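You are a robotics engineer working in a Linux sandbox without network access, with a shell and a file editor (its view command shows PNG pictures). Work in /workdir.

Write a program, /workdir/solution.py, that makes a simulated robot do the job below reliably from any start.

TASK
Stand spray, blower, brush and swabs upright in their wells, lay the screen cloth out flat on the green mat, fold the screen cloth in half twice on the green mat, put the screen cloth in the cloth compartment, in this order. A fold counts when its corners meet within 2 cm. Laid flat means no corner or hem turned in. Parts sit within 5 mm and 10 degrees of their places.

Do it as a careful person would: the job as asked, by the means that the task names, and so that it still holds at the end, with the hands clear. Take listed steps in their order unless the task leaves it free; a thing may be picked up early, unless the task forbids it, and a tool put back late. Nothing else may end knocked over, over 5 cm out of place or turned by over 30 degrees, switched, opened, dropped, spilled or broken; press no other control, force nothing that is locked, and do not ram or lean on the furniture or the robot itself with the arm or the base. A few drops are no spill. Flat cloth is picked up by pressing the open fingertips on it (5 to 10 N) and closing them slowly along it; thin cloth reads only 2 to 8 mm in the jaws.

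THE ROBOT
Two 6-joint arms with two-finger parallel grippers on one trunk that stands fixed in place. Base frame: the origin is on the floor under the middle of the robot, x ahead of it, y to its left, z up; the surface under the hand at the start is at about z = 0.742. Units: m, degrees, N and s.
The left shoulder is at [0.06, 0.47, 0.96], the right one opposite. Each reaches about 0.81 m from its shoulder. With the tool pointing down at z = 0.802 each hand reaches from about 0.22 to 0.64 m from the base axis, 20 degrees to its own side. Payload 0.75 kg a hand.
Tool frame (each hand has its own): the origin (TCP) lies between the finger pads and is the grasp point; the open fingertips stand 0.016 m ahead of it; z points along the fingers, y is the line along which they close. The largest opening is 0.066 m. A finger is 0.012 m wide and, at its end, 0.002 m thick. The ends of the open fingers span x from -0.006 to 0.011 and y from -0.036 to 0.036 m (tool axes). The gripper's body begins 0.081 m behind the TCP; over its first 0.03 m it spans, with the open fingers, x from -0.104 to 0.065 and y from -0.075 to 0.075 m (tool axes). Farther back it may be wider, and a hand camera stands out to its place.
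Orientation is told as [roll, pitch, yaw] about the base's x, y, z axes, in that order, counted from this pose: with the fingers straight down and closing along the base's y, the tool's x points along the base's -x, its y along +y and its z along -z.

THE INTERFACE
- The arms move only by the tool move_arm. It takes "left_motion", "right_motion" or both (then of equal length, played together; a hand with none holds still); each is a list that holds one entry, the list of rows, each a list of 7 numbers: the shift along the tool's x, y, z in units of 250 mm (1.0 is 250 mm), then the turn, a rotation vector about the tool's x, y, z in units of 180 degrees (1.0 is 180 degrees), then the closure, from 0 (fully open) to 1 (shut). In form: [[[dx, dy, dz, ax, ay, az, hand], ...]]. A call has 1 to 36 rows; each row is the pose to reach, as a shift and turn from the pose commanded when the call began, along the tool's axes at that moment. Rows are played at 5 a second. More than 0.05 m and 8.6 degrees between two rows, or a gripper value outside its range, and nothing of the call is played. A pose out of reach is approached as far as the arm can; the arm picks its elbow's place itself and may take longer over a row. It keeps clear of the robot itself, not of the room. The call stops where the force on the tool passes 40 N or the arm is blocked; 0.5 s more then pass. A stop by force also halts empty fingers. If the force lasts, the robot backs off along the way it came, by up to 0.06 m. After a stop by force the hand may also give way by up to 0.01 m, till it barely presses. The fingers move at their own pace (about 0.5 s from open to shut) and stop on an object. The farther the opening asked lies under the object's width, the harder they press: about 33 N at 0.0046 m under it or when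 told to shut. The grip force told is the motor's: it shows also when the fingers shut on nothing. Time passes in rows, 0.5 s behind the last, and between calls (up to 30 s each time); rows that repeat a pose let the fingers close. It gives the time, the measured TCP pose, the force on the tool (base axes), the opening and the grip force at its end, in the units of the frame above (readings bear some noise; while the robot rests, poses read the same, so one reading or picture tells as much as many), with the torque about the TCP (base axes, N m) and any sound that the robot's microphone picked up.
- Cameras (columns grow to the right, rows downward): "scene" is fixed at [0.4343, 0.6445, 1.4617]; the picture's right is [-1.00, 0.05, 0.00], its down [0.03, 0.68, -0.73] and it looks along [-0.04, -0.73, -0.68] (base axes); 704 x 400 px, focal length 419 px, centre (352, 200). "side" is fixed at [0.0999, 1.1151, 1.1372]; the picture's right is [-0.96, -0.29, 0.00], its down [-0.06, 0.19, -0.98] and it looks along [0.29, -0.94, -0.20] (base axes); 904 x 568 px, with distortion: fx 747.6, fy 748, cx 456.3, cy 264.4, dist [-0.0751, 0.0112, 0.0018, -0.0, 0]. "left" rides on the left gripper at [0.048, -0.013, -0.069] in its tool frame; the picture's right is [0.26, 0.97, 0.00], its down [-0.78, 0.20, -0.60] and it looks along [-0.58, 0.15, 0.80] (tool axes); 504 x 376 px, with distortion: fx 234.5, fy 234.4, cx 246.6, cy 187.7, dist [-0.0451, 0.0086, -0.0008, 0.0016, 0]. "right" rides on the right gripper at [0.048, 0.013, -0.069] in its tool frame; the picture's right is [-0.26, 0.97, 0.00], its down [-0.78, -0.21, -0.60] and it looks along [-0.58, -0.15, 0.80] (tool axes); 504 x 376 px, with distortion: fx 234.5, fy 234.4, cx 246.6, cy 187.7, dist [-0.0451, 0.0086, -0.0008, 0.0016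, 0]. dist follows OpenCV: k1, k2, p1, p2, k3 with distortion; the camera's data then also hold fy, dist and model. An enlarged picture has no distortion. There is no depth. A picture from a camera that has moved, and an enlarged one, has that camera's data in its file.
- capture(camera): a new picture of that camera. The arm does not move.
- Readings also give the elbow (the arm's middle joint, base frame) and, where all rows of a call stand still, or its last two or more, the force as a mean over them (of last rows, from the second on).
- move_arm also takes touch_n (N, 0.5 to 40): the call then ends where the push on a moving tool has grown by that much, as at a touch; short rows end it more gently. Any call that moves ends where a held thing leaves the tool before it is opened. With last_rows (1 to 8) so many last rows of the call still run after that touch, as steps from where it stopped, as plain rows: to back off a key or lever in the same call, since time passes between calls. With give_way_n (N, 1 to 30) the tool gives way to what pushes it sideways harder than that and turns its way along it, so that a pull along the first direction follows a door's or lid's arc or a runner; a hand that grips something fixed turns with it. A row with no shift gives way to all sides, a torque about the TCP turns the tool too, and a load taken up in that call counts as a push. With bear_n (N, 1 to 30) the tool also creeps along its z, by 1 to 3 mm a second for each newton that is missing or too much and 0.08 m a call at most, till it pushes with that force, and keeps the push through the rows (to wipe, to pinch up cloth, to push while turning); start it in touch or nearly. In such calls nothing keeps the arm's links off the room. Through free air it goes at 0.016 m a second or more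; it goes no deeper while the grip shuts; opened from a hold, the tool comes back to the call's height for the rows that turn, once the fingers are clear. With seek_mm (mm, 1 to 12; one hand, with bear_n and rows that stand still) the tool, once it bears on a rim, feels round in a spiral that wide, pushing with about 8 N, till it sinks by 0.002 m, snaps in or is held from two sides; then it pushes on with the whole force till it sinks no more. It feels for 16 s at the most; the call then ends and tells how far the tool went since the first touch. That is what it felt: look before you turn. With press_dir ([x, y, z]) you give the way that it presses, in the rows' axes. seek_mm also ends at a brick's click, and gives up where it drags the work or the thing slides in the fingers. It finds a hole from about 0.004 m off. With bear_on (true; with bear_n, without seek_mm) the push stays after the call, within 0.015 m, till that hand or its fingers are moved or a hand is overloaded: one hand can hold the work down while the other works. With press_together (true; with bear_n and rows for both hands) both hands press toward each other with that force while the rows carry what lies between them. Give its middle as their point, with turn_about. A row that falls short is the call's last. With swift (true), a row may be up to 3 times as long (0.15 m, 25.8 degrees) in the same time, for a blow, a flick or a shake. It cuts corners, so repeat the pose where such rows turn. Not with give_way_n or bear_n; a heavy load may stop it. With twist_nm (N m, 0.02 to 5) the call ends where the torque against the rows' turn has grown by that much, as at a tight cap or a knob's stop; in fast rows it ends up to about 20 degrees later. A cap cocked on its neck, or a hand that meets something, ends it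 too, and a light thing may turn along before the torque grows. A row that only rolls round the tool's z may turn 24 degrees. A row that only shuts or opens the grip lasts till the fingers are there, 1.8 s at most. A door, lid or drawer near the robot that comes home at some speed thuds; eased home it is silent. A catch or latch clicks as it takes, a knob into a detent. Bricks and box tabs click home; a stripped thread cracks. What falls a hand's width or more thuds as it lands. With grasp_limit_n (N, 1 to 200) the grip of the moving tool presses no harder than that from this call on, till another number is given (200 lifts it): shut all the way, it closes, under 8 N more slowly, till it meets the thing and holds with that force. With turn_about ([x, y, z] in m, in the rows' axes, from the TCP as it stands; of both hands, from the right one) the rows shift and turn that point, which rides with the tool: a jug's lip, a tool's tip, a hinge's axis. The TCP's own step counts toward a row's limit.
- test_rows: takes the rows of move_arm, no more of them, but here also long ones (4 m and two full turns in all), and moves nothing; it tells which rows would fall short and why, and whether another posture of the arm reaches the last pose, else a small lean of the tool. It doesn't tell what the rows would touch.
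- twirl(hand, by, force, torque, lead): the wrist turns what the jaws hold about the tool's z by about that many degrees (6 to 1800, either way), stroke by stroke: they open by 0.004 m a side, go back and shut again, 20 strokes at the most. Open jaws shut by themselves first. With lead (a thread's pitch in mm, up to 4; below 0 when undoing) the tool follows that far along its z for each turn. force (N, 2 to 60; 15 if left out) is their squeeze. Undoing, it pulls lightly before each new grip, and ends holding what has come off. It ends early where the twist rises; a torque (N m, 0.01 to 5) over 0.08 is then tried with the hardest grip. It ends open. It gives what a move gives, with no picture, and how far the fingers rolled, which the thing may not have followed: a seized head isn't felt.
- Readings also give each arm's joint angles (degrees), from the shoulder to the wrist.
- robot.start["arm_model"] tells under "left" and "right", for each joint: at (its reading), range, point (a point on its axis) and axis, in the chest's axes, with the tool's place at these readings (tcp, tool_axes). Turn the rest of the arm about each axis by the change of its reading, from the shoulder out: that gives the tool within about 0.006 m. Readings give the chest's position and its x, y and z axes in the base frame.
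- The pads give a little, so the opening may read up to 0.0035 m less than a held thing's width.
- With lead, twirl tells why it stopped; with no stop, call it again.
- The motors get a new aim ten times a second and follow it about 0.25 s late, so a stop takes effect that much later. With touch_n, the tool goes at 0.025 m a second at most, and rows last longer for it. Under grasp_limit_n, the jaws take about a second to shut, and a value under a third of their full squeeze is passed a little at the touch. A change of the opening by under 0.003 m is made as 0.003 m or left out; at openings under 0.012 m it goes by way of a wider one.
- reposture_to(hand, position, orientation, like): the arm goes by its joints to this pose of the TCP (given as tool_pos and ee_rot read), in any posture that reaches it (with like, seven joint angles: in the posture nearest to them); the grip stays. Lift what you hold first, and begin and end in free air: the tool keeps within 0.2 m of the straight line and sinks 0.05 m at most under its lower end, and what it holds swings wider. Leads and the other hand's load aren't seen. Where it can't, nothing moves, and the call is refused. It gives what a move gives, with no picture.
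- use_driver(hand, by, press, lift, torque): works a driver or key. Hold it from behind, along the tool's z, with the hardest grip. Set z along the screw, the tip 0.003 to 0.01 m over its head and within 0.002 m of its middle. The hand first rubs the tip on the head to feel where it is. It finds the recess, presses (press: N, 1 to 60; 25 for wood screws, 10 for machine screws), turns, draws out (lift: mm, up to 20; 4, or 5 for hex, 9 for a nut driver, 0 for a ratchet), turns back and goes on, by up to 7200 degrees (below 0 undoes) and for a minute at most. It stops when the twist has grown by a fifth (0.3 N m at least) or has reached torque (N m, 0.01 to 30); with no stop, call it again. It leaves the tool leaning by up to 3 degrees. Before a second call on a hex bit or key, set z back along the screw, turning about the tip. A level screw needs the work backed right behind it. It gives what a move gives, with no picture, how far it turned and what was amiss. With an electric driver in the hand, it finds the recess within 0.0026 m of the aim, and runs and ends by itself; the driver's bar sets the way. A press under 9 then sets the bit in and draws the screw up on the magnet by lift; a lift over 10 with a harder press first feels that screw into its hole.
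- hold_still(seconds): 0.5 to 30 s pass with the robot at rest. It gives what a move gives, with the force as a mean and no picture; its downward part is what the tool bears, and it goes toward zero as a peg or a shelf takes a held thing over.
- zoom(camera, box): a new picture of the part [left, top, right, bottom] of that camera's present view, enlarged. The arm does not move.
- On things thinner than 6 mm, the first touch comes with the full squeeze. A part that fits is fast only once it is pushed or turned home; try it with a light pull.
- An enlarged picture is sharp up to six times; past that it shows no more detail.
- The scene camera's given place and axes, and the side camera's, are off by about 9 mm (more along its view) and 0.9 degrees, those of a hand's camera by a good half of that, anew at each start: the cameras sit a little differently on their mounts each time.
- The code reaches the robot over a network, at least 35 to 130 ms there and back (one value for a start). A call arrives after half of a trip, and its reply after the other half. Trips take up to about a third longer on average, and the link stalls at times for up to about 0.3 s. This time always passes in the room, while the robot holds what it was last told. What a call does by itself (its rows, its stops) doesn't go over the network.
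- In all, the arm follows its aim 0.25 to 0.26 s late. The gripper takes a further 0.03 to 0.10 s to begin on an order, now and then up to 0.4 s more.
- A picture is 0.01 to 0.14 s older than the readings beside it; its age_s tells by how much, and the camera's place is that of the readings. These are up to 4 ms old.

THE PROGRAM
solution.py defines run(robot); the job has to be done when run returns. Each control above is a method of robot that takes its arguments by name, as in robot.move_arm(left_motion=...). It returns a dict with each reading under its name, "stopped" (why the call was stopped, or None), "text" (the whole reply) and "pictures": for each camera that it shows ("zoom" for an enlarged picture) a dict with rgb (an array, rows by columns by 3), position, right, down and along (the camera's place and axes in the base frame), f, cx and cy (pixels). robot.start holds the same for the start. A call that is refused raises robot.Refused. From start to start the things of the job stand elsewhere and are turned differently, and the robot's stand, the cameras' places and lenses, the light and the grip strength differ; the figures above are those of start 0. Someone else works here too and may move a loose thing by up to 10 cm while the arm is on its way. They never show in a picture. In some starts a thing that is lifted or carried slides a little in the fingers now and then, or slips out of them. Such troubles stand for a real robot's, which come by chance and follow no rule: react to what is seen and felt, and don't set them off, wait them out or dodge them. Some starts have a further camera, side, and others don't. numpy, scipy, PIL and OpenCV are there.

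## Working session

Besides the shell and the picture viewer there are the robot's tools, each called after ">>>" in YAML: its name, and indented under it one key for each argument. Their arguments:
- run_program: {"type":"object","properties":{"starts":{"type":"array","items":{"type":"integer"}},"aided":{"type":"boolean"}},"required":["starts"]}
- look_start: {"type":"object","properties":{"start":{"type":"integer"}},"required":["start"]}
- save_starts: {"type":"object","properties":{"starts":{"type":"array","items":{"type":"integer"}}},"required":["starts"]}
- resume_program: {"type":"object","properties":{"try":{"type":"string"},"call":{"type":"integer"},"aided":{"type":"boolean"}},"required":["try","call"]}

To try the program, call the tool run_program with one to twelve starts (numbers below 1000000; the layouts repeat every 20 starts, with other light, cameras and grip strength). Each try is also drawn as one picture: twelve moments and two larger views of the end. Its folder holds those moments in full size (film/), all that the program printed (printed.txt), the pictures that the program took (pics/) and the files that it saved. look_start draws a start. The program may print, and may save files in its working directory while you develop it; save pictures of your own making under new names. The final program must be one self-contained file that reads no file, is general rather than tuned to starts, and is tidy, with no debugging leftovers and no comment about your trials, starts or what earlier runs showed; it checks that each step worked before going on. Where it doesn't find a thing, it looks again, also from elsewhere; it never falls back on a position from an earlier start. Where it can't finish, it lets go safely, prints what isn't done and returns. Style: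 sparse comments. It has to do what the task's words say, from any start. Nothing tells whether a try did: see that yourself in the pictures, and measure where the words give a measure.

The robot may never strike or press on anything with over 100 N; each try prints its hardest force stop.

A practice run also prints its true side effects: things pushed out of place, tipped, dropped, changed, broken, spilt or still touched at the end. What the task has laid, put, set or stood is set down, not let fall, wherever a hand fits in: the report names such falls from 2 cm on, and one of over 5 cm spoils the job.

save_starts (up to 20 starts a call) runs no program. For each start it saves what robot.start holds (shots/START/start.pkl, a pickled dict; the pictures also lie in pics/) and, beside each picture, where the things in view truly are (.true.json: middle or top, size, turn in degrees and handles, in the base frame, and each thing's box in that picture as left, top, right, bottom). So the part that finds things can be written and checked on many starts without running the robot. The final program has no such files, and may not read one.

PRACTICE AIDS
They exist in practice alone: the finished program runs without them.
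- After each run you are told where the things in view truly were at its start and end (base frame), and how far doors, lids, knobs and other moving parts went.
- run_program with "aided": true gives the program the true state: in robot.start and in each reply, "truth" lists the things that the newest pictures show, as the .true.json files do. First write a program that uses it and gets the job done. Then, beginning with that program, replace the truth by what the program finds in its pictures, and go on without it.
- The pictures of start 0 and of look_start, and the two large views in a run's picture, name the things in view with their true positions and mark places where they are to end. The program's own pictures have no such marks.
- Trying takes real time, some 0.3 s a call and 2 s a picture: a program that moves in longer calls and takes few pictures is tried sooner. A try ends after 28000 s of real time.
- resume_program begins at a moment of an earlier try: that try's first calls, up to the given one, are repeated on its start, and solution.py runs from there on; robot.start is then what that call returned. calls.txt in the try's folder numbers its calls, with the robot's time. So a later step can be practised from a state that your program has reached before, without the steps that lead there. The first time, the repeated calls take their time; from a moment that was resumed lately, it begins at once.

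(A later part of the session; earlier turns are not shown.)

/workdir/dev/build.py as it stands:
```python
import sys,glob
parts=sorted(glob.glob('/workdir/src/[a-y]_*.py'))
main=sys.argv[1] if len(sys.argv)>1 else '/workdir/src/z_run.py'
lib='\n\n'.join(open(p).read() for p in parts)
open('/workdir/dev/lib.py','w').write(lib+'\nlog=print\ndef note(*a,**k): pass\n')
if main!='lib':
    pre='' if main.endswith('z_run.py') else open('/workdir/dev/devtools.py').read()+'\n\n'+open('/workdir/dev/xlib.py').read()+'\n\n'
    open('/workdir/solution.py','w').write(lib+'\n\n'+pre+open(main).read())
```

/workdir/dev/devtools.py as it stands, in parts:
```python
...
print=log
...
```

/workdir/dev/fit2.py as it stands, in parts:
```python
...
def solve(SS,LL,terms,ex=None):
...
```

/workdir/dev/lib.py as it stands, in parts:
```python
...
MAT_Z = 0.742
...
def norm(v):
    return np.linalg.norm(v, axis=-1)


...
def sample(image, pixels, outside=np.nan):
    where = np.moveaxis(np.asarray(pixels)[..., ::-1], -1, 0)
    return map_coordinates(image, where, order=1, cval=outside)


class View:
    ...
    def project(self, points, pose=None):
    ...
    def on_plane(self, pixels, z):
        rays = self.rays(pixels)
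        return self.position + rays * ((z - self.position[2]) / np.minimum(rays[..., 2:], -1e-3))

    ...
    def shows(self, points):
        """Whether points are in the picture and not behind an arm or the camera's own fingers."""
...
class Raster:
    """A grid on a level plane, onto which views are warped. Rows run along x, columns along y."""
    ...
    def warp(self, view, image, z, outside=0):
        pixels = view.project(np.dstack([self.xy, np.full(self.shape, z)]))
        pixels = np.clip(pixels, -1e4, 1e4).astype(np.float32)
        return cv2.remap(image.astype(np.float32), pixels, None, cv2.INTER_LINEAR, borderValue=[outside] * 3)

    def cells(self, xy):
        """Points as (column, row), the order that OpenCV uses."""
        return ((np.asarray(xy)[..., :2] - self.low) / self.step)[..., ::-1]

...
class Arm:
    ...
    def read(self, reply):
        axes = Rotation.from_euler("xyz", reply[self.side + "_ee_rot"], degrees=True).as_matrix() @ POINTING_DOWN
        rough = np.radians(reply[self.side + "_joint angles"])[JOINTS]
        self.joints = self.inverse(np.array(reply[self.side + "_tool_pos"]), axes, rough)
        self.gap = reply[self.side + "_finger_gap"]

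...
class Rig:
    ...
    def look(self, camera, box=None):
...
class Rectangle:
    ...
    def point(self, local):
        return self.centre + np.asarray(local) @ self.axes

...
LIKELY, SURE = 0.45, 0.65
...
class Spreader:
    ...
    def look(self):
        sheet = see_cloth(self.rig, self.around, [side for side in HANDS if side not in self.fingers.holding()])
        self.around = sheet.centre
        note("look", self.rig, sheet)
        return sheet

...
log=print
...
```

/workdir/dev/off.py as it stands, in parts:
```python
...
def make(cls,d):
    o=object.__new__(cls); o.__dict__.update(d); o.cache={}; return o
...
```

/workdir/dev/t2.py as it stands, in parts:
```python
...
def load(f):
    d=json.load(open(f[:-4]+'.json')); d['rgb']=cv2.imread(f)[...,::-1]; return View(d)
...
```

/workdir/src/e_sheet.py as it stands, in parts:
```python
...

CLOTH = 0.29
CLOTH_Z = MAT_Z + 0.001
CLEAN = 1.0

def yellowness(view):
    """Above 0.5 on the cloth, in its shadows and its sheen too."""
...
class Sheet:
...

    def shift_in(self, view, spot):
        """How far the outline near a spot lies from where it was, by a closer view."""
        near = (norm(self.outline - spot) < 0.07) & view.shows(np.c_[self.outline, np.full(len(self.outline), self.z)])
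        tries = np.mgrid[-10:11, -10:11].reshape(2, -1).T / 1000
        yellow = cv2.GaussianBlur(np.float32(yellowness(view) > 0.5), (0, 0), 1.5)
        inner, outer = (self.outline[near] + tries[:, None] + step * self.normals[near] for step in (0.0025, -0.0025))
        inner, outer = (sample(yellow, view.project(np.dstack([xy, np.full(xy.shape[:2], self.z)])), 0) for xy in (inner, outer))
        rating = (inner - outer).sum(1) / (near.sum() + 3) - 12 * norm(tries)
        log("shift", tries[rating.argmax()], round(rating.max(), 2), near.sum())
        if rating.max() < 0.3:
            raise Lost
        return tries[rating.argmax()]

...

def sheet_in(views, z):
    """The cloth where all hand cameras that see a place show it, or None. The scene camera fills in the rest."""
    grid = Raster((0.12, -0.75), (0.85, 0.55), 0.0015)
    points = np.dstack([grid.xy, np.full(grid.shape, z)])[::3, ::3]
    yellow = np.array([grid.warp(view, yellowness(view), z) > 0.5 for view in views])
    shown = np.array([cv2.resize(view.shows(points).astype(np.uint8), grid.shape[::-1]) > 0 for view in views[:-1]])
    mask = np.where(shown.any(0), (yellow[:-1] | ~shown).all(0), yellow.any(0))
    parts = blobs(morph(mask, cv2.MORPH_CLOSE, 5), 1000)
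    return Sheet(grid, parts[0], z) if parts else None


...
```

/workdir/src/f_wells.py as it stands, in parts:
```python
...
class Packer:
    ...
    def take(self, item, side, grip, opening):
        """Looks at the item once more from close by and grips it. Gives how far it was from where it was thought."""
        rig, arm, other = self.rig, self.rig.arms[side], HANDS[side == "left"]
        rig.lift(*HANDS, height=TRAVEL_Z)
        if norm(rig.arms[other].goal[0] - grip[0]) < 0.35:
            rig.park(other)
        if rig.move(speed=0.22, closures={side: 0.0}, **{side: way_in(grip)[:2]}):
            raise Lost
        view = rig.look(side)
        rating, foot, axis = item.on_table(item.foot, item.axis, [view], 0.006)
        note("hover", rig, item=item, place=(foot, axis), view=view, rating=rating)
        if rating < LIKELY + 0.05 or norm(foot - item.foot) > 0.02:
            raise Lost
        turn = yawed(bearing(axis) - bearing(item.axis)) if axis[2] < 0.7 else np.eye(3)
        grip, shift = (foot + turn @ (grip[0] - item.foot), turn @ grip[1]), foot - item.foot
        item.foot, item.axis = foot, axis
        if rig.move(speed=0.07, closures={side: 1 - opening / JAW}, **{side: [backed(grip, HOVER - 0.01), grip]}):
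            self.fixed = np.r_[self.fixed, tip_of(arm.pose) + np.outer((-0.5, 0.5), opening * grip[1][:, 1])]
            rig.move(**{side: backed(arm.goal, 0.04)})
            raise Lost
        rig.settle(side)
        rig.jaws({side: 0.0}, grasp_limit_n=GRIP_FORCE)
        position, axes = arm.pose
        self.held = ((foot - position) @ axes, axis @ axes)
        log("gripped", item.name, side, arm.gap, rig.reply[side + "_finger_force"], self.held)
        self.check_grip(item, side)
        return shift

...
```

View /workdir/runs/039_start23/n01_hover_spray.png

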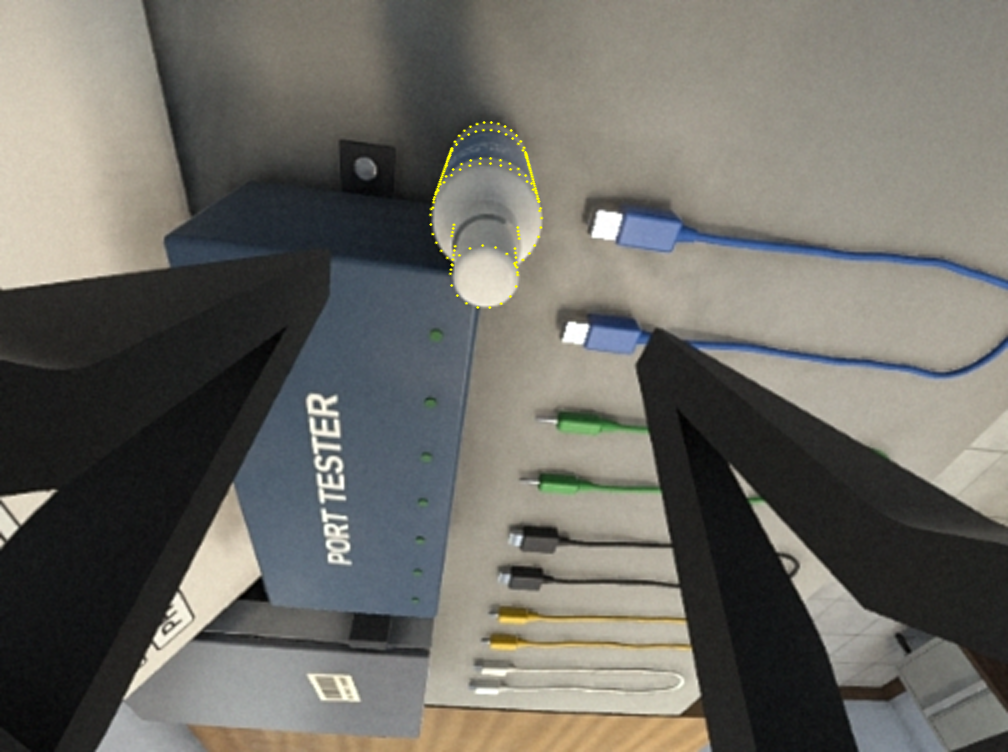

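```bash
cd /workdir && ls runs/043_start32 runs/044_start32 | head -60; cat dev/t23.py dev/t24.py dev/grid.py; grep -h "look" runs/039_start{27,30,31,32,33,34}/log.txt | sed 's/\[\[.*\]\] \(0\.[0-9]*\|1\.0\) /\1 /' | cut -c1-150 | awk '$8>0.9' | head -60; python3 - <<'E'
import pickle,glob
f=sorted(glob.glob('/workdir/runs/043_start32/n*_look.pkl'))[-1]
print(pickle.load(open(f,'rb'))[1])
E
```

```text
runs/043_start32:
calls.txt
film
film.png
log.txt
n01_look.pkl
n01_look.png
n02_hung.png
n03_look.pkl
n03_look.png
n04_tent.png
n05_hung.png
n06_look.pkl
n06_look.png
pics
printed.txt
solution.py
t00.png
t01.png

runs/044_start32:
calls.txt
film
film.png
log.txt
n01_look.pkl
n01_look.png
pics
printed.txt
solution.py
from off import *
ims=[]
for f in sys.argv[1:]:
    vs,t=pickle.load(open(f,'rb')); views=[make(View,d) for d in vs]; sheet=sheet_in(views,CLOTH_Z)
    c=sheet.centre; g=Raster(c-[.2,.24],c+[.2,.24],.001); pts=np.dstack([g.xy,np.full(g.shape,CLOTH_Z)])
    im=g.warp(views[-1],views[-1].rgb,CLOTH_Z)*.6
    for v in views[-2::-1]:
        m=v.shows(pts[::4,::4]); m=cv2.resize(m.astype(np.uint8),g.shape[::-1])>0; im[m]=g.warp(v,v.rgb,CLOTH_Z)[m]
    im=np.ascontiguousarray(im.clip(0,255).astype(np.uint8)); P=lambda p:tuple(int(round(a)) for a in g.cells(p))
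    cv2.polylines(im,[g.cells(sheet.outline).round().astype(np.int32)],True,(255,255,255),1)
    for v in sheet.vertices:
        cv2.circle(im,P(v.point),4,(0,255,255),1); cv2.putText(im,'%.1f'%v.flaw,P(v.point+v.inward*.03),0,.5,(0,0,255),2)
    for q in t.get('own_corners',[]): cv2.circle(im,P(q),3,(255,0,0),-1)
    ims.append(im[:399,:479])
while len(ims)%3: ims.append(ims[0]*0)
cv2.imwrite('/workdir/tmp/m1.png',np.vstack([np.hstack(ims[k:k+3]) for k in range(0,len(ims),3)])[...,::-1])
from off import *
D=pickle.load(open(sys.argv[1],'rb')); rig=rig_of(sys.argv[1]); mat=make(Rectangle,D['things']['mat'][1]); case=make(Case,D['things']['case'][1])
P=Packer(rig,mat)
for it in P.items: it.packed=True
P.set_case(case); F=Fingers(rig,P.obstacles(None)); S=Spreader(F,mat)
S.lay=lambda *a:None
for f in sys.argv[2:]:
    vs,t=pickle.load(open(f,'rb')); sheet=sheet_in([make(View,d) for d in vs],CLOTH_Z)
    for tr in (None,np.array([-1.,0])):
        S.trail=tr; t0=time.time(); print(f[-22:],tr,round(sheet.area/CLOTH**2,2),S.lay_by_hem(sheet),round(time.time()-t0,1))
import sys,glob,cv2,numpy as np
out,cols,h=sys.argv[1],int(sys.argv[2]),int(sys.argv[3]); ims=[]
for g in sys.argv[4:]:
    for f in sorted(glob.glob(g)):
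        im=cv2.imread(f); im=cv2.resize(im,(round(im.shape[1]*h/im.shape[0]),h),interpolation=cv2.INTER_AREA)
        cv2.putText(im,f.split('start')[-1][:-4].replace('/',' '),(3,h-5),0,.45,(255,255,255),1); ims.append(im)
w=max(i.shape[1] for i in ims); ims=[np.pad(i,((0,0),(0,w-i.shape[1]),(0,0))) for i in ims]
while len(ims)%cols: ims.append(ims[0]*0)
cv2.imwrite(out,np.vstack([np.hstack(ims[k:k+cols]) for k in range(0,len(ims),cols)]))
n44_look c 296 t 500.4 w 508 0.96 [0.0659, 0.0659] ('area 0.998', [0.297, 0.298])
n46_look c 324 t 548.5 w 574 1.0 [0.0659, 0.0659] ('area 1.035', [0.299, 0.297])
n52_look c 386 t 708.0 w 866 0.98 [0.0659, 0.0659] ('area 1.020', [0.303, 0.298])
n54_look c 412 t 759.9 w 935 0.99 [0.0659, 0.0659] ('area 1.030', [0.299, 0.3])
n56_look c 441 t 810.8 w 1005 1.0 [0.0659, 0.0659] ('area 1.044', [0.3, 0.298])
n57_look c 465 t 853.5 w 1060 0.99 [0.0659, 0.0656] ('area 1.043', [0.3, 0.305])
n58_look c 489 t 891.5 w 1121 1.0 [0.0659, 0.0659] ('area 1.042', [0.304, 0.302])
n59_look c 511 t 928.4 w 1188 0.99 [0.0659, 0.0659] ('area 1.034', [0.3, 0.301])
n60_look c 534 t 958.2 w 1327 0.99 [0.0656, 0.0659] ('area 1.038', [0.303, 0.3])
n48_look c 371 t 648.6 w 674 0.99 [0.0658, 0.0661] ('area 1.024', [0.3, 0.3])
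n49_look c 393 t 683.7 w 712 0.99 [0.0661, 0.0658] ('area 1.031', [0.298, 0.301])
n50_look c 415 t 719.5 w 751 0.97 [0.0661, 0.0661] ('area 1.005', [0.3, 0.298])
n52_look c 440 t 765.4 w 813 0.91 [0.0658, 0.0655] ('area 0.932', [0.273, 0.298])
n44_look c 296 t 518.8 w 537 0.96 [0.0659, 0.0659] ('area 1.000', [0.3, 0.297])
n46_look c 323 t 566.6 w 598 1.0 [0.0658, 0.0659] ('area 1.038', [0.303, 0.302])
n47_look c 347 t 605.1 w 642 1.0 [0.0654, 0.0659] ('area 1.038', [0.298, 0.305])
n48_look c 368 t 637.0 w 674 0.99 [0.0659, 0.0656] ('area 1.036', [0.299, 0.306])
n49_look c 390 t 676.1 w 723 1.0 [0.0658, 0.0656] ('area 1.039', [0.299, 0.304])
n50_look c 412 t 704.2 w 755 0.99 [0.0659, 0.0656] ('area 1.032', [0.299, 0.299])
n51_look c 432 t 735.1 w 795 0.99 [0.0659, 0.0658] ('area 1.032', [0.297, 0.299])
n52_look c 453 t 766.6 w 831 0.99 [0.0659, 0.0659] ('area 1.030', [0.298, 0.3])
n44_look c 288 t 501.9 w 531 0.92 [0.066, 0.066] ('area 0.963', [0.298, 0.314])
n45_look c 312 t 539.7 w 576 0.96 [0.066, 0.0658] ('area 1.004', [0.296, 0.301])
n46_look c 334 t 569.5 w 607 0.98 [0.066, 0.066] ('area 1.029', [0.304, 0.297])
n48_look c 361 t 626.4 w 678 1.0 [0.066, 0.066] ('area 1.045', [0.303, 0.299])
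n49_look c 382 t 657.9 w 717 1.0 [0.0655, 0.066] ('area 1.044', [0.301, 0.3])
n49_look c 381 t 624.1 w 633 0.99 [0.0658, 0.0658] ('area 1.026', [0.299, 0.296])
{'name': 'screen cloth', 'centre': [0.393, -0.099, 0.745], 'corners': [[0.319, 0.048, 0.755], [0.316, -0.246, 0.755], [0.47, -0.241, 0.749], [0.458, 0.055, 0.743]], 'top_z': 0.757, 'own_corners': [[0.464, 0.041, 0.747], [0.442, -0.252, 0.743], [0.47, -0.241, 0.749], [0.458, 0.055, 0.743]], 'lies_open': 0.53}
```

```bash
cd /workdir && python3 dev/grid.py tmp/m1.png 3 400 runs/039_start27/n46_look.png runs/039_start33/n49_look.png runs/039_start34/n49_look.png runs/039_start32/n44_look.png runs/043_start32/n03_look.png runs/043_start32/n06_look.png; tail -3 runs/039_start{27,33,34}/log.txt | cut -c1-400
```

```text
tail: option used in invalid context -- 3
```

View /workdir/tmp/m1.png

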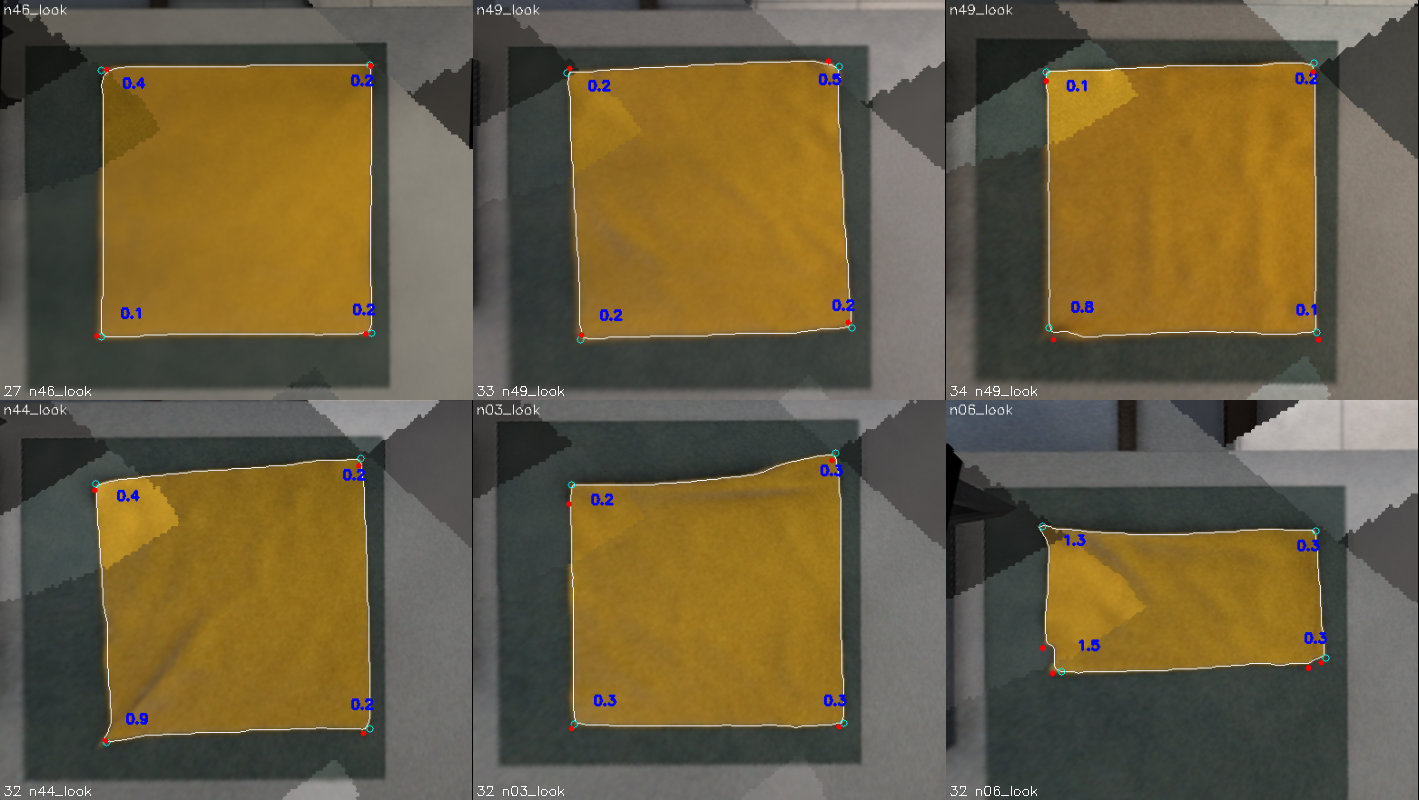

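```bash
cd /workdir && mkdir -p bak && cp -r src bak/src_1130 && python3 - <<'E'
import re
p='src/e_sheet.py'; s=open(p).read()
s=s.replace('''CLOTH = 0.29
CLOTH_Z = MAT_Z + 0.001
''','''CLOTH = 0.294
CLOTH_Z = MAT_Z + 0.001
# How far outside the hem its outline is seen.
HALO = 0.0025
''')
a=s.index('    def shift_in'); b=s.index('def sheet_in')
s=s[:a]+'''    def shift_in(self, view, spot, reach):
        """How far the outline near a spot lies from where it was, by a closer view."""
        near = (norm(self.outline - spot) < 0.07) & view.shows(np.c_[self.outline, np.full(len(self.outline), self.z)])
        tries = np.mgrid[-reach:reach + 1e-4:0.001, -reach:reach + 1e-4:0.001].reshape(2, -1).T
        yellow = cv2.GaussianBlur(np.float32(yellowness(view) > 0.5), (0, 0), 1.5)
        inner, outer = (self.outline[near] + tries[:, None] + step * self.normals[near] for step in (0.0025, -0.0025))
        inner, outer = (sample(yellow, view.project(np.dstack([xy, np.full(xy.shape[:2], self.z)])), 0) for xy in (inner, outer))
        rating = (inner - outer).sum(1) / (near.sum() + 3) - 0.12 * norm(tries) / reach
        log("shift", tries[rating.argmax()], round(rating.max(), 2), near.sum())
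        if rating.max() < 0.22:
            raise Lost
        return tries[rating.argmax()]

    def gap_to(self, points):
        return norm(np.asarray(points)[..., None, :] - self.outline).min(-1)

    def corners(self):
        """Where straight lines through its sides meet, as [near, far][right, left]; or None."""
        local, half, lines = self.box.local(self.outline), self.box.size / 2, []
        for axis, sign in itertools.product((0, 1), (-1, 1)):
            side = local[(sign * local[:, axis] > half[axis] - 0.03) & (abs(local[:, 1 - axis]) < half[1 - axis] - 0.032)]
            if len(side) < 20:
                return None
            slope, offset = np.polyfit(side[:, 1 - axis], side[:, axis], 1)
            lines.append(np.r_[np.roll([1, -slope], axis), offset])
        return self.box.point([[np.linalg.solve([a[:2], b[:2]], [a[2], b[2]]) for b in lines[2:]] for a in lines[:2]])

    def misfit(self, depth, width):
        """How far it is from a full rectangle of this size along x and y: by its sides' lengths, and by their bends."""
        corners = self.corners()
        if corners is None:
            return np.inf, np.inf
        ring = corners.reshape(4, 2)[[0, 2, 3, 1]]
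        lengths = norm(np.roll(ring, -1, 0) - ring) - 2 * HALO - (depth, width, depth, width)
        rim = np.linspace(ring, np.roll(ring, -1, 0), 100).reshape(-1, 2)
        gaps = norm(rim[:, None] - self.outline)
        return abs(lengths).max(), max(gaps.min(0).max(), gaps.min(1).max())


'''+s[b:]
open(p,'w').write(s)

p='src/f_wells.py'; s=open(p).read()
s=s.replace('''        if rating < LIKELY + 0.05 or norm(foot - item.foot) > 0.02:
            raise Lost''','''        if rating < LIKELY + (0.05 if norm(foot - item.foot) > 0.004 else -0.05) or norm(foot - item.foot) > 0.02:
            raise Lost''')
open(p,'w').write(s)
E
cat > dev/t25.py <<'E'
from off import *
import glob
for f in sorted(sum((glob.glob(g) for g in sys.argv[1:]),[])):
    vs,t=pickle.load(open(f,'rb'))
    if t.get('lies_open',0)<.9: continue
    sheet=sheet_in([make(View,d) for d in vs],CLOTH_Z); oc=np.array(t['own_corners']); c=sheet.corners().reshape(4,2)
    d=np.array([c[norm(c-o[:2]).argmin()] for o in oc])-oc[:,:2]; d-=d.mean(0)
    print(f[-22:],t['lies_open'],'area %.3f'%(sheet.area/CLOTH**2),(np.array(sheet.misfit(CLOTH,CLOTH))*1000).round(1),'yaw %.0f'%sheet.box.yaw,'corner off',(norm(d)*1000).round(),'z',((oc[:,2]-.742)*1000).round(),'top',round((t['top_z']-.742)*1000))
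E
python3 dev/build.py lib; cd dev; python3 t25.py '../runs/039_start*/n*_look.pkl' '../runs/043*/n*_look.pkl'
```

```text
9_start27/n44_look.pkl 0.96 area 0.971 [18.   9.4] yaw -1 corner off [ 6.  6.  2. 13.] z [19.  9.  4.  8.] top 22
9_start27/n46_look.pkl 1.0 area 1.007 [4.6 7.1] yaw 0 corner off [1. 3. 4. 6.] z [7. 1. 1. 1.] top 10
9_start30/n52_look.pkl 0.98 area 0.992 [17.  11.1] yaw -1 corner off [ 3. 17.  8. 10.] z [9. 1. 1. 1.] top 14
9_start30/n54_look.pkl 0.99 area 1.002 [8.5 8.7] yaw 3 corner off [ 3. 11.  4. 13.] z [ 1.  3.  1. 11.] top 15
9_start30/n56_look.pkl 1.0 area 1.016 [4.1 9.8] yaw -1 corner off [ 3. 14.  5.  7.] z [4. 9. 1. 1.] top 9
9_start30/n57_look.pkl 0.99 area 1.015 [ 5.5 10.5] yaw -3 corner off [ 2. 16.  3. 15.] z [5. 9. 1. 1.] top 12
9_start30/n58_look.pkl 1.0 area 1.014 [ 5.6 10.9] yaw -4 corner off [ 2. 15.  1. 14.] z [ 5.  9.  1. -1.] top 11
9_start30/n59_look.pkl 0.99 area 1.006 [ 5.4 11.9] yaw -4 corner off [ 0. 17.  4. 15.] z [ 4.  9. -1. -1.] top 11
9_start30/n60_look.pkl 0.99 area 1.010 [ 4.  11.4] yaw -2 corner off [ 1. 15.  3. 14.] z [ 4.  9. -1. -1.] top 10
9_start31/n48_look.pkl 0.99 area 0.996 [11.2 11.4] yaw -3 corner off [ 2. 11.  7. 18.] z [ 1.  1.  1. 10.] top 11
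9_start31/n49_look.pkl 0.99 area 1.003 [ 9.9 13. ] yaw -5 corner off [ 4.  8.  7. 16.] z [ 1.  1.  3. 10.] top 10
9_start31/n50_look.pkl 0.97 area 0.977 [15.3 13.5] yaw -5 corner off [ 1. 14.  6. 19.] z [ 1.  1.  1. 11.] top 13
9_start31/n52_look.pkl 0.91 area 0.906 [32.6  8.3] yaw 1 corner off [ 8. 13. 14. 13.] z [ 2. 17.  6.  1.] top 20
9_start32/n44_look.pkl 0.96 area 0.973 [16.3  9.6] yaw 2 corner off [1. 6. 4. 3.] z [ 2. 13. 20.  5.] top 20
9_start32/n46_look.pkl 1.0 area 1.010 [4.2 5.1] yaw 2 corner off [2. 2. 3. 2.] z [2. 1. 1. 1.] top 8
9_start32/n47_look.pkl 1.0 area 1.010 [4.8 6.1] yaw 3 corner off [4. 1. 4. 4.] z [3. 1. 2. 9.] top 9
9_start32/n48_look.pkl 0.99 area 1.008 [5.2 9. ] yaw 3 corner off [3. 1. 2. 4.] z [ 3.  1.  3. 10.] top 10
9_start32/n49_look.pkl 1.0 area 1.011 [5.9 7.1] yaw 4 corner off [3. 2. 4. 5.] z [4. 1. 3. 6.] top 8
9_start32/n50_look.pkl 0.99 area 1.004 [8.1 7.9] yaw 3 corner off [4. 4. 2. 5.] z [8. 1. 2. 9.] top 9
9_start32/n51_look.pkl 0.99 area 1.005 [6.8 7.9] yaw 6 corner off [5. 3. 3. 3.] z [6. 1. 0. 8.] top 8
9_start32/n52_look.pkl 0.99 area 1.003 [6.5 7. ] yaw 5 corner off [4. 2. 3. 5.] z [ 5.  1. -1. 10.] top 10
9_start33/n44_look.pkl 0.92 area 0.937 [32.1 29.6] yaw 9 corner off [3. 6. 5. 5.] z [ 1.  1. 20.  4.] top 22
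9_start33/n45_look.pkl 0.96 area 0.977 [16.7 12.2] yaw 9 corner off [5. 6. 9. 4.] z [ 1.  1.  8. 10.] top 23
9_start33/n46_look.pkl 0.98 area 1.001 [5.5 7.1] yaw 7 corner off [4. 4. 3. 3.] z [1. 1. 1. 8.] top 9
9_start33/n48_look.pkl 1.0 area 1.017 [4.5 5.2] yaw 3 corner off [5. 2. 3. 2.] z [2. 2. 1. 4.] top 7
9_start33/n49_look.pkl 1.0 area 1.016 [4.  8.3] yaw 3 corner off [5. 8. 5. 2.] z [2. 1. 1. 2.] top 11
9_start34/n49_look.pkl 0.99 area 0.998 [7.1 5.1] yaw 1 corner off [2. 5. 4. 3.] z [ 2. 13.  1.  1.] top 16
3_start32/n01_look.pkl 1.0 area 1.009 [3.9 8.5] yaw 2 corner off [2. 1. 2. 1.] z [2. 1. 1. 1.] top 8
3_start32/n03_look.pkl 0.93 area 0.939 [43.9  9.4] yaw 1 corner off [3. 2. 8. 5.] z [3. 1. 1. 1.] top 18
```

```bash
cd /workdir && ls runs/039_start30/pics | tail -24 | tr '\n' ' '; grep -n -A30 "n54_look" runs/039_start30/log.txt | cut -c1-250; grep -n -A22 "n47_\(look\|hung\)" runs/039_start31/log.txt | cut -c1-250
```

```text
541_left.json 541_left.png 542_right.json 542_right.png 560_left.json 560_left.png 561_right.json 561_right.png 562_zoom.json 562_zoom.png 564_left.json 564_left.png 565_right.json 565_right.png 584_left.json 584_left.png 585_right.json 585_right.png 586_zoom.json 586_zoom.png 588_left.json 588_left.png 589_right.json 589_right.png 144:n54_look c 412 t 759.9 w 935 [[0.315, -0.259, 0.743], [0.305, 0.028, 0.745], [0.587, 0.053, 0.743], [0.598, -0.231, 0.753]] 0.99 [0.0659, 0.0659] ('area 1.030', [0.299, 0.3])
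145-pair None 2.31 1.27 [('Vertex', array([0.297, 0.02 ]), np.float64(0.76)), ('Vertex', array([ 0.314, -0.26 ]), np.float64(0.28))] turn -1
146-shift [0.    0.001] 0.89 77
147-shift [-0.001  0.001] 0.86 74
148-pinched [('left', 0.0016), ('right', 0.0019)]
149-span 0.2601119594537904 [0.0016, 0.0019]
150-n55_hung c 431 t 795.9 w 985 [[0.362, -0.245, 1.055], [0.358, 0.033, 1.061], [0.356, 0.054, 0.782], [0.367, -0.227, 0.782]] 0.05 [0.0016, 0.0019] 
151-n56_look c 441 t 810.8 w 1005 [[0.591, -0.241, 0.746], [0.583, 0.043, 0.751], [0.3, 0.058, 0.743], [0.297, -0.234, 0.743]] 1.0 [0.0659, 0.0659] ('area 1.044', [0.3, 0.298])
152-pair None 2.31 1.21 [('Vertex', array([0.3  , 0.059]), np.float64(0.24)), ('Vertex', array([ 0.301, -0.237]), np.float64(0.5))] turn 3
153-shift [-0.001  0.   ] 0.9 75
154-shift [-0.001  0.   ] 0.88 75
155-   [454] move_arm stopped: stopped in row 4 (left hand): the held thing left the tool; the commanded pose is now the measured one
156-LOST ['    ~~~~~~~~~~~~~^^^^^^^^^^^^^^', '  File "solution.py", line 1639, in pinch', '    self.carry(0.08, **{side: raised(self.arms[side].goal, 0.025) for side in poses})', '    ~~~~~~~~~~^^^^^^^^^^^^^^^^^^^^^^^^^^^^^^^^^^^^^^^^^^^^^^^^^^^^^^^^
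157-n57_look c 465 t 853.5 w 1060 [[0.569, -0.251, 0.747], [0.572, 0.034, 0.751], [0.292, 0.054, 0.743], [0.283, -0.23, 0.743]] 0.99 [0.0659, 0.0656] ('area 1.043', [0.3, 0.305])
158-pair None 4.14 3.1 [('Vertex', array([0.292, 0.061]), np.float64(0.53)), ('Hold', array([ 0.276, -0.203]), np.float64(1.2))] turn 6
159-shift [0. 0.] 0.89 73
160-shift [0.    0.001] 0.46 84
161-   [475] move_arm stopped: stopped in row 5 (left hand): the held thing left the tool; the commanded pose is now the measured one
162-LOST ['    ~~~~~~~~~~~~~^^^^^^^^^^^^^^', '  File "solution.py", line 1639, in pinch', '    self.carry(0.08, **{side: raised(self.arms[side].goal, 0.025) for side in poses})', '    ~~~~~~~~~~^^^^^^^^^^^^^^^^^^^^^^^^^^^^^^^^^^^^^^^^^^^^^^^^^^^^^^^^
163-n58_look c 489 t 891.5 w 1121 [[0.548, -0.258, 0.747], [0.559, 0.028, 0.751], [0.277, 0.056, 0.743], [0.261, -0.228, 0.741]] 1.0 [0.0659, 0.0659] ('area 1.042', [0.304, 0.302])
164-pair None 3.27 2.06 [('Vertex', array([0.279, 0.059]), np.float64(0.31)), ('Vertex', array([ 0.258, -0.244]), np.float64(0.78))] turn 7
165-shift [0. 0.] 0.89 75
166-shift [0.003 0.001] 0.54 74
167-   [500] move_arm stopped: stopped in row 4 (left hand): the held thing left the tool; the commanded pose is now the measured one
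168-LOST ['    ~~~~~~~~~~~~~^^^^^^^^^^^^^^', '  File "solution.py", line 1639, in pinch', '    self.carry(0.08, **{side: raised(self.arms[side].goal, 0.025) for side in poses})', '    ~~~~~~~~~~^^^^^^^^^^^^^^^^^^^^^^^^^^^^^^^^^^^^^^^^^^^^^^^^^^^^^^^^
169-n59_look c 511 t 928.4 w 1188 [[0.526, -0.259, 0.746], [0.539, 0.026, 0.751], [0.262, 0.055, 0.741], [0.242, -0.226, 0.741]] 0.99 [0.0659, 0.0659] ('area 1.034', [0.3, 0.301])
170-pair None 3.86 2.8 [('Vertex', array([0.263, 0.061]), np.float64(0.52)), ('Hold', array([ 0.238, -0.2  ]), np.float64(1.05))] turn 8
171-shift [0. 0.] 0.89 73
172-shift [-0.001  0.001] 0.57 82
173-   [519] move_arm note: right hand out of reach, approached as far as the arm can: row 1 (row 1: the arm would meet the robot's body; short by 0.0 m and 0.0 degrees)
174-   [520] move_arm stopped: stopped in row 1 (right hand): the arm was blocked (arm near the robot's body); the commanded pose is now the measured one
124:n47_hung c 361 t 633.6 w 654 [[0.361, -0.254, 1.064], [0.382, -0.219, 0.782], [0.387, 0.055, 0.792], [0.36, 0.032, 1.057]] 0.08 [0.0018, 0.0018] 
125-n48_look c 371 t 648.6 w 674 [[0.593, -0.237, 0.743], [0.301, -0.215, 0.743], [0.317, 0.074, 0.743], [0.584, 0.045, 0.752]] 0.99 [0.0658, 0.0661] ('area 1.024', [0.3, 0.3])
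126-pair None 3.16 2.0 [('Vertex', array([0.317, 0.074]), np.float64(0.28)), ('Vertex', array([ 0.302, -0.216]), np.float64(0.84))] turn 6
127-shift [-0.001  0.002] 0.87 74
128-shift [-0.001  0.001] 0.85 75
129-   [382] move_arm stopped: stopped in row 4 (left hand): the held thing left the tool; the commanded pose is now the measured one
130-LOST ['    ~~~~~~~~~~~~~^^^^^^^^^^^^^^', '  File "solution.py", line 1639, in pinch', '    self.carry(0.08, **{side: raised(self.arms[side].goal, 0.025) for side in poses})', '    ~~~~~~~~~~^^^^^^^^^^^^^^^^^^^^^^^^^^^^^^^^^^^^^^^^^^^^^^^^^^^^^^^^
131-n49_look c 393 t 683.7 w 712 [[0.57, -0.248, 0.743], [0.284, -0.219, 0.743], [0.308, 0.069, 0.745], [0.584, 0.035, 0.752]] 0.99 [0.0661, 0.0658] ('area 1.031', [0.298, 0.301])
132-pair None 3.02 1.92 [('Vertex', array([0.307, 0.076]), np.float64(0.94)), ('Vertex', array([ 0.286, -0.225]), np.float64(0.2))] turn 6
133-shift [0.    0.001] 0.79 74
134-shift [0.    0.001] 0.83 74
135-   [404] move_arm stopped: stopped in row 4 (right hand): the held thing left the tool; the commanded pose is now the measured one
136-LOST ['    ~~~~~~~~~~~~~^^^^^^^^^^^^^^', '  File "solution.py", line 1639, in pinch', '    self.carry(0.08, **{side: raised(self.arms[side].goal, 0.025) for side in poses})', '    ~~~~~~~~~~^^^^^^^^^^^^^^^^^^^^^^^^^^^^^^^^^^^^^^^^^^^^^^^^^^^^^^^^
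137-n50_look c 415 t 719.5 w 751 [[0.562, -0.239, 0.743], [0.274, -0.202, 0.743], [0.295, 0.069, 0.743], [0.56, 0.045, 0.753]] 0.97 [0.0661, 0.0661] ('area 1.005', [0.3, 0.298])
138-pair None 3.74 2.37 [('Vertex', array([0.299, 0.077]), np.float64(0.53)), ('Vertex', array([ 0.277, -0.214]), np.float64(0.74))] turn 7
139-shift [0. 0.] 0.68 76
140-shift [0.    0.001] 0.84 74
141-pinched [('left', 0.0021), ('right', 0.0018)]
142-span 0.275671306454878 [0.0021, 0.0018]
143-n51_hung c 430 t 750.4 w 792 [[0.362, -0.248, 0.786], [0.36, -0.241, 1.051], [0.36, 0.039, 1.056], [0.364, 0.029, 0.807]] 0.11 [0.0021, 0.0018] 
144-n52_look c 440 t 765.4 w 813 [[0.318, -0.249, 0.744], [0.569, -0.23, 0.759], [0.558, 0.049, 0.748], [0.317, 0.042, 0.743]] 0.91 [0.0658, 0.0655] ('area 0.932', [0.273, 0.298])
145-pair None 2.22 1.14 [('Vertex', array([0.312, 0.041]), np.float64(0.43)), ('Vertex', array([ 0.317, -0.252]), np.float64(0.25))] turn 2
146-shift [0.    0.001] 0.88 73
```

```bash
cd /workdir && ls runs/039_start30/pics | awk -F_ '$1>410 && $1<475' | grep png | tr '\n' ' '; cat > dev/corners.py <<'E'
# corners.py out.png look.pkl... : the four true corners, warped from each camera
from off import *
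rows=[]
for f in sys.argv[2:]:
    vs,t=pickle.load(open(f,'rb')); views=[make(View,d) for d in vs]; row=[]
    for c in t['own_corners']:
        for v in (views[-2],views[-1]):
            g=Raster(np.array(c[:2])-.04,np.array(c[:2])+.04,.0005); im=np.ascontiguousarray(g.warp(v,v.rgb,CLOTH_Z).clip(0,255).astype(np.uint8))[:160,:160].copy()
            q=v.on_plane(v.project(np.array(c)),CLOTH_Z); cv2.circle(im,tuple(int(a) for a in g.cells(q)),2,(255,0,0),-1); row.append(im)
    rows.append(np.hstack(row))
cv2.imwrite(sys.argv[1],np.vstack(rows)[...,::-1])
E
cd dev; python3 corners.py ../tmp/m1.png ../runs/039_start30/n5{4,6}_look.pkl ../runs/039_start31/n48_look.pkl ../runs/039_start27/n46_look.pkl ../runs/039_start34/n49_look.pkl
```

```text
421_zoom.png 430_left.png 431_right.png 432_zoom.png 434_left.png 435_right.png 449_zoom.png 457_left.png 458_right.png 459_zoom.png 461_left.png 462_right.png 
```

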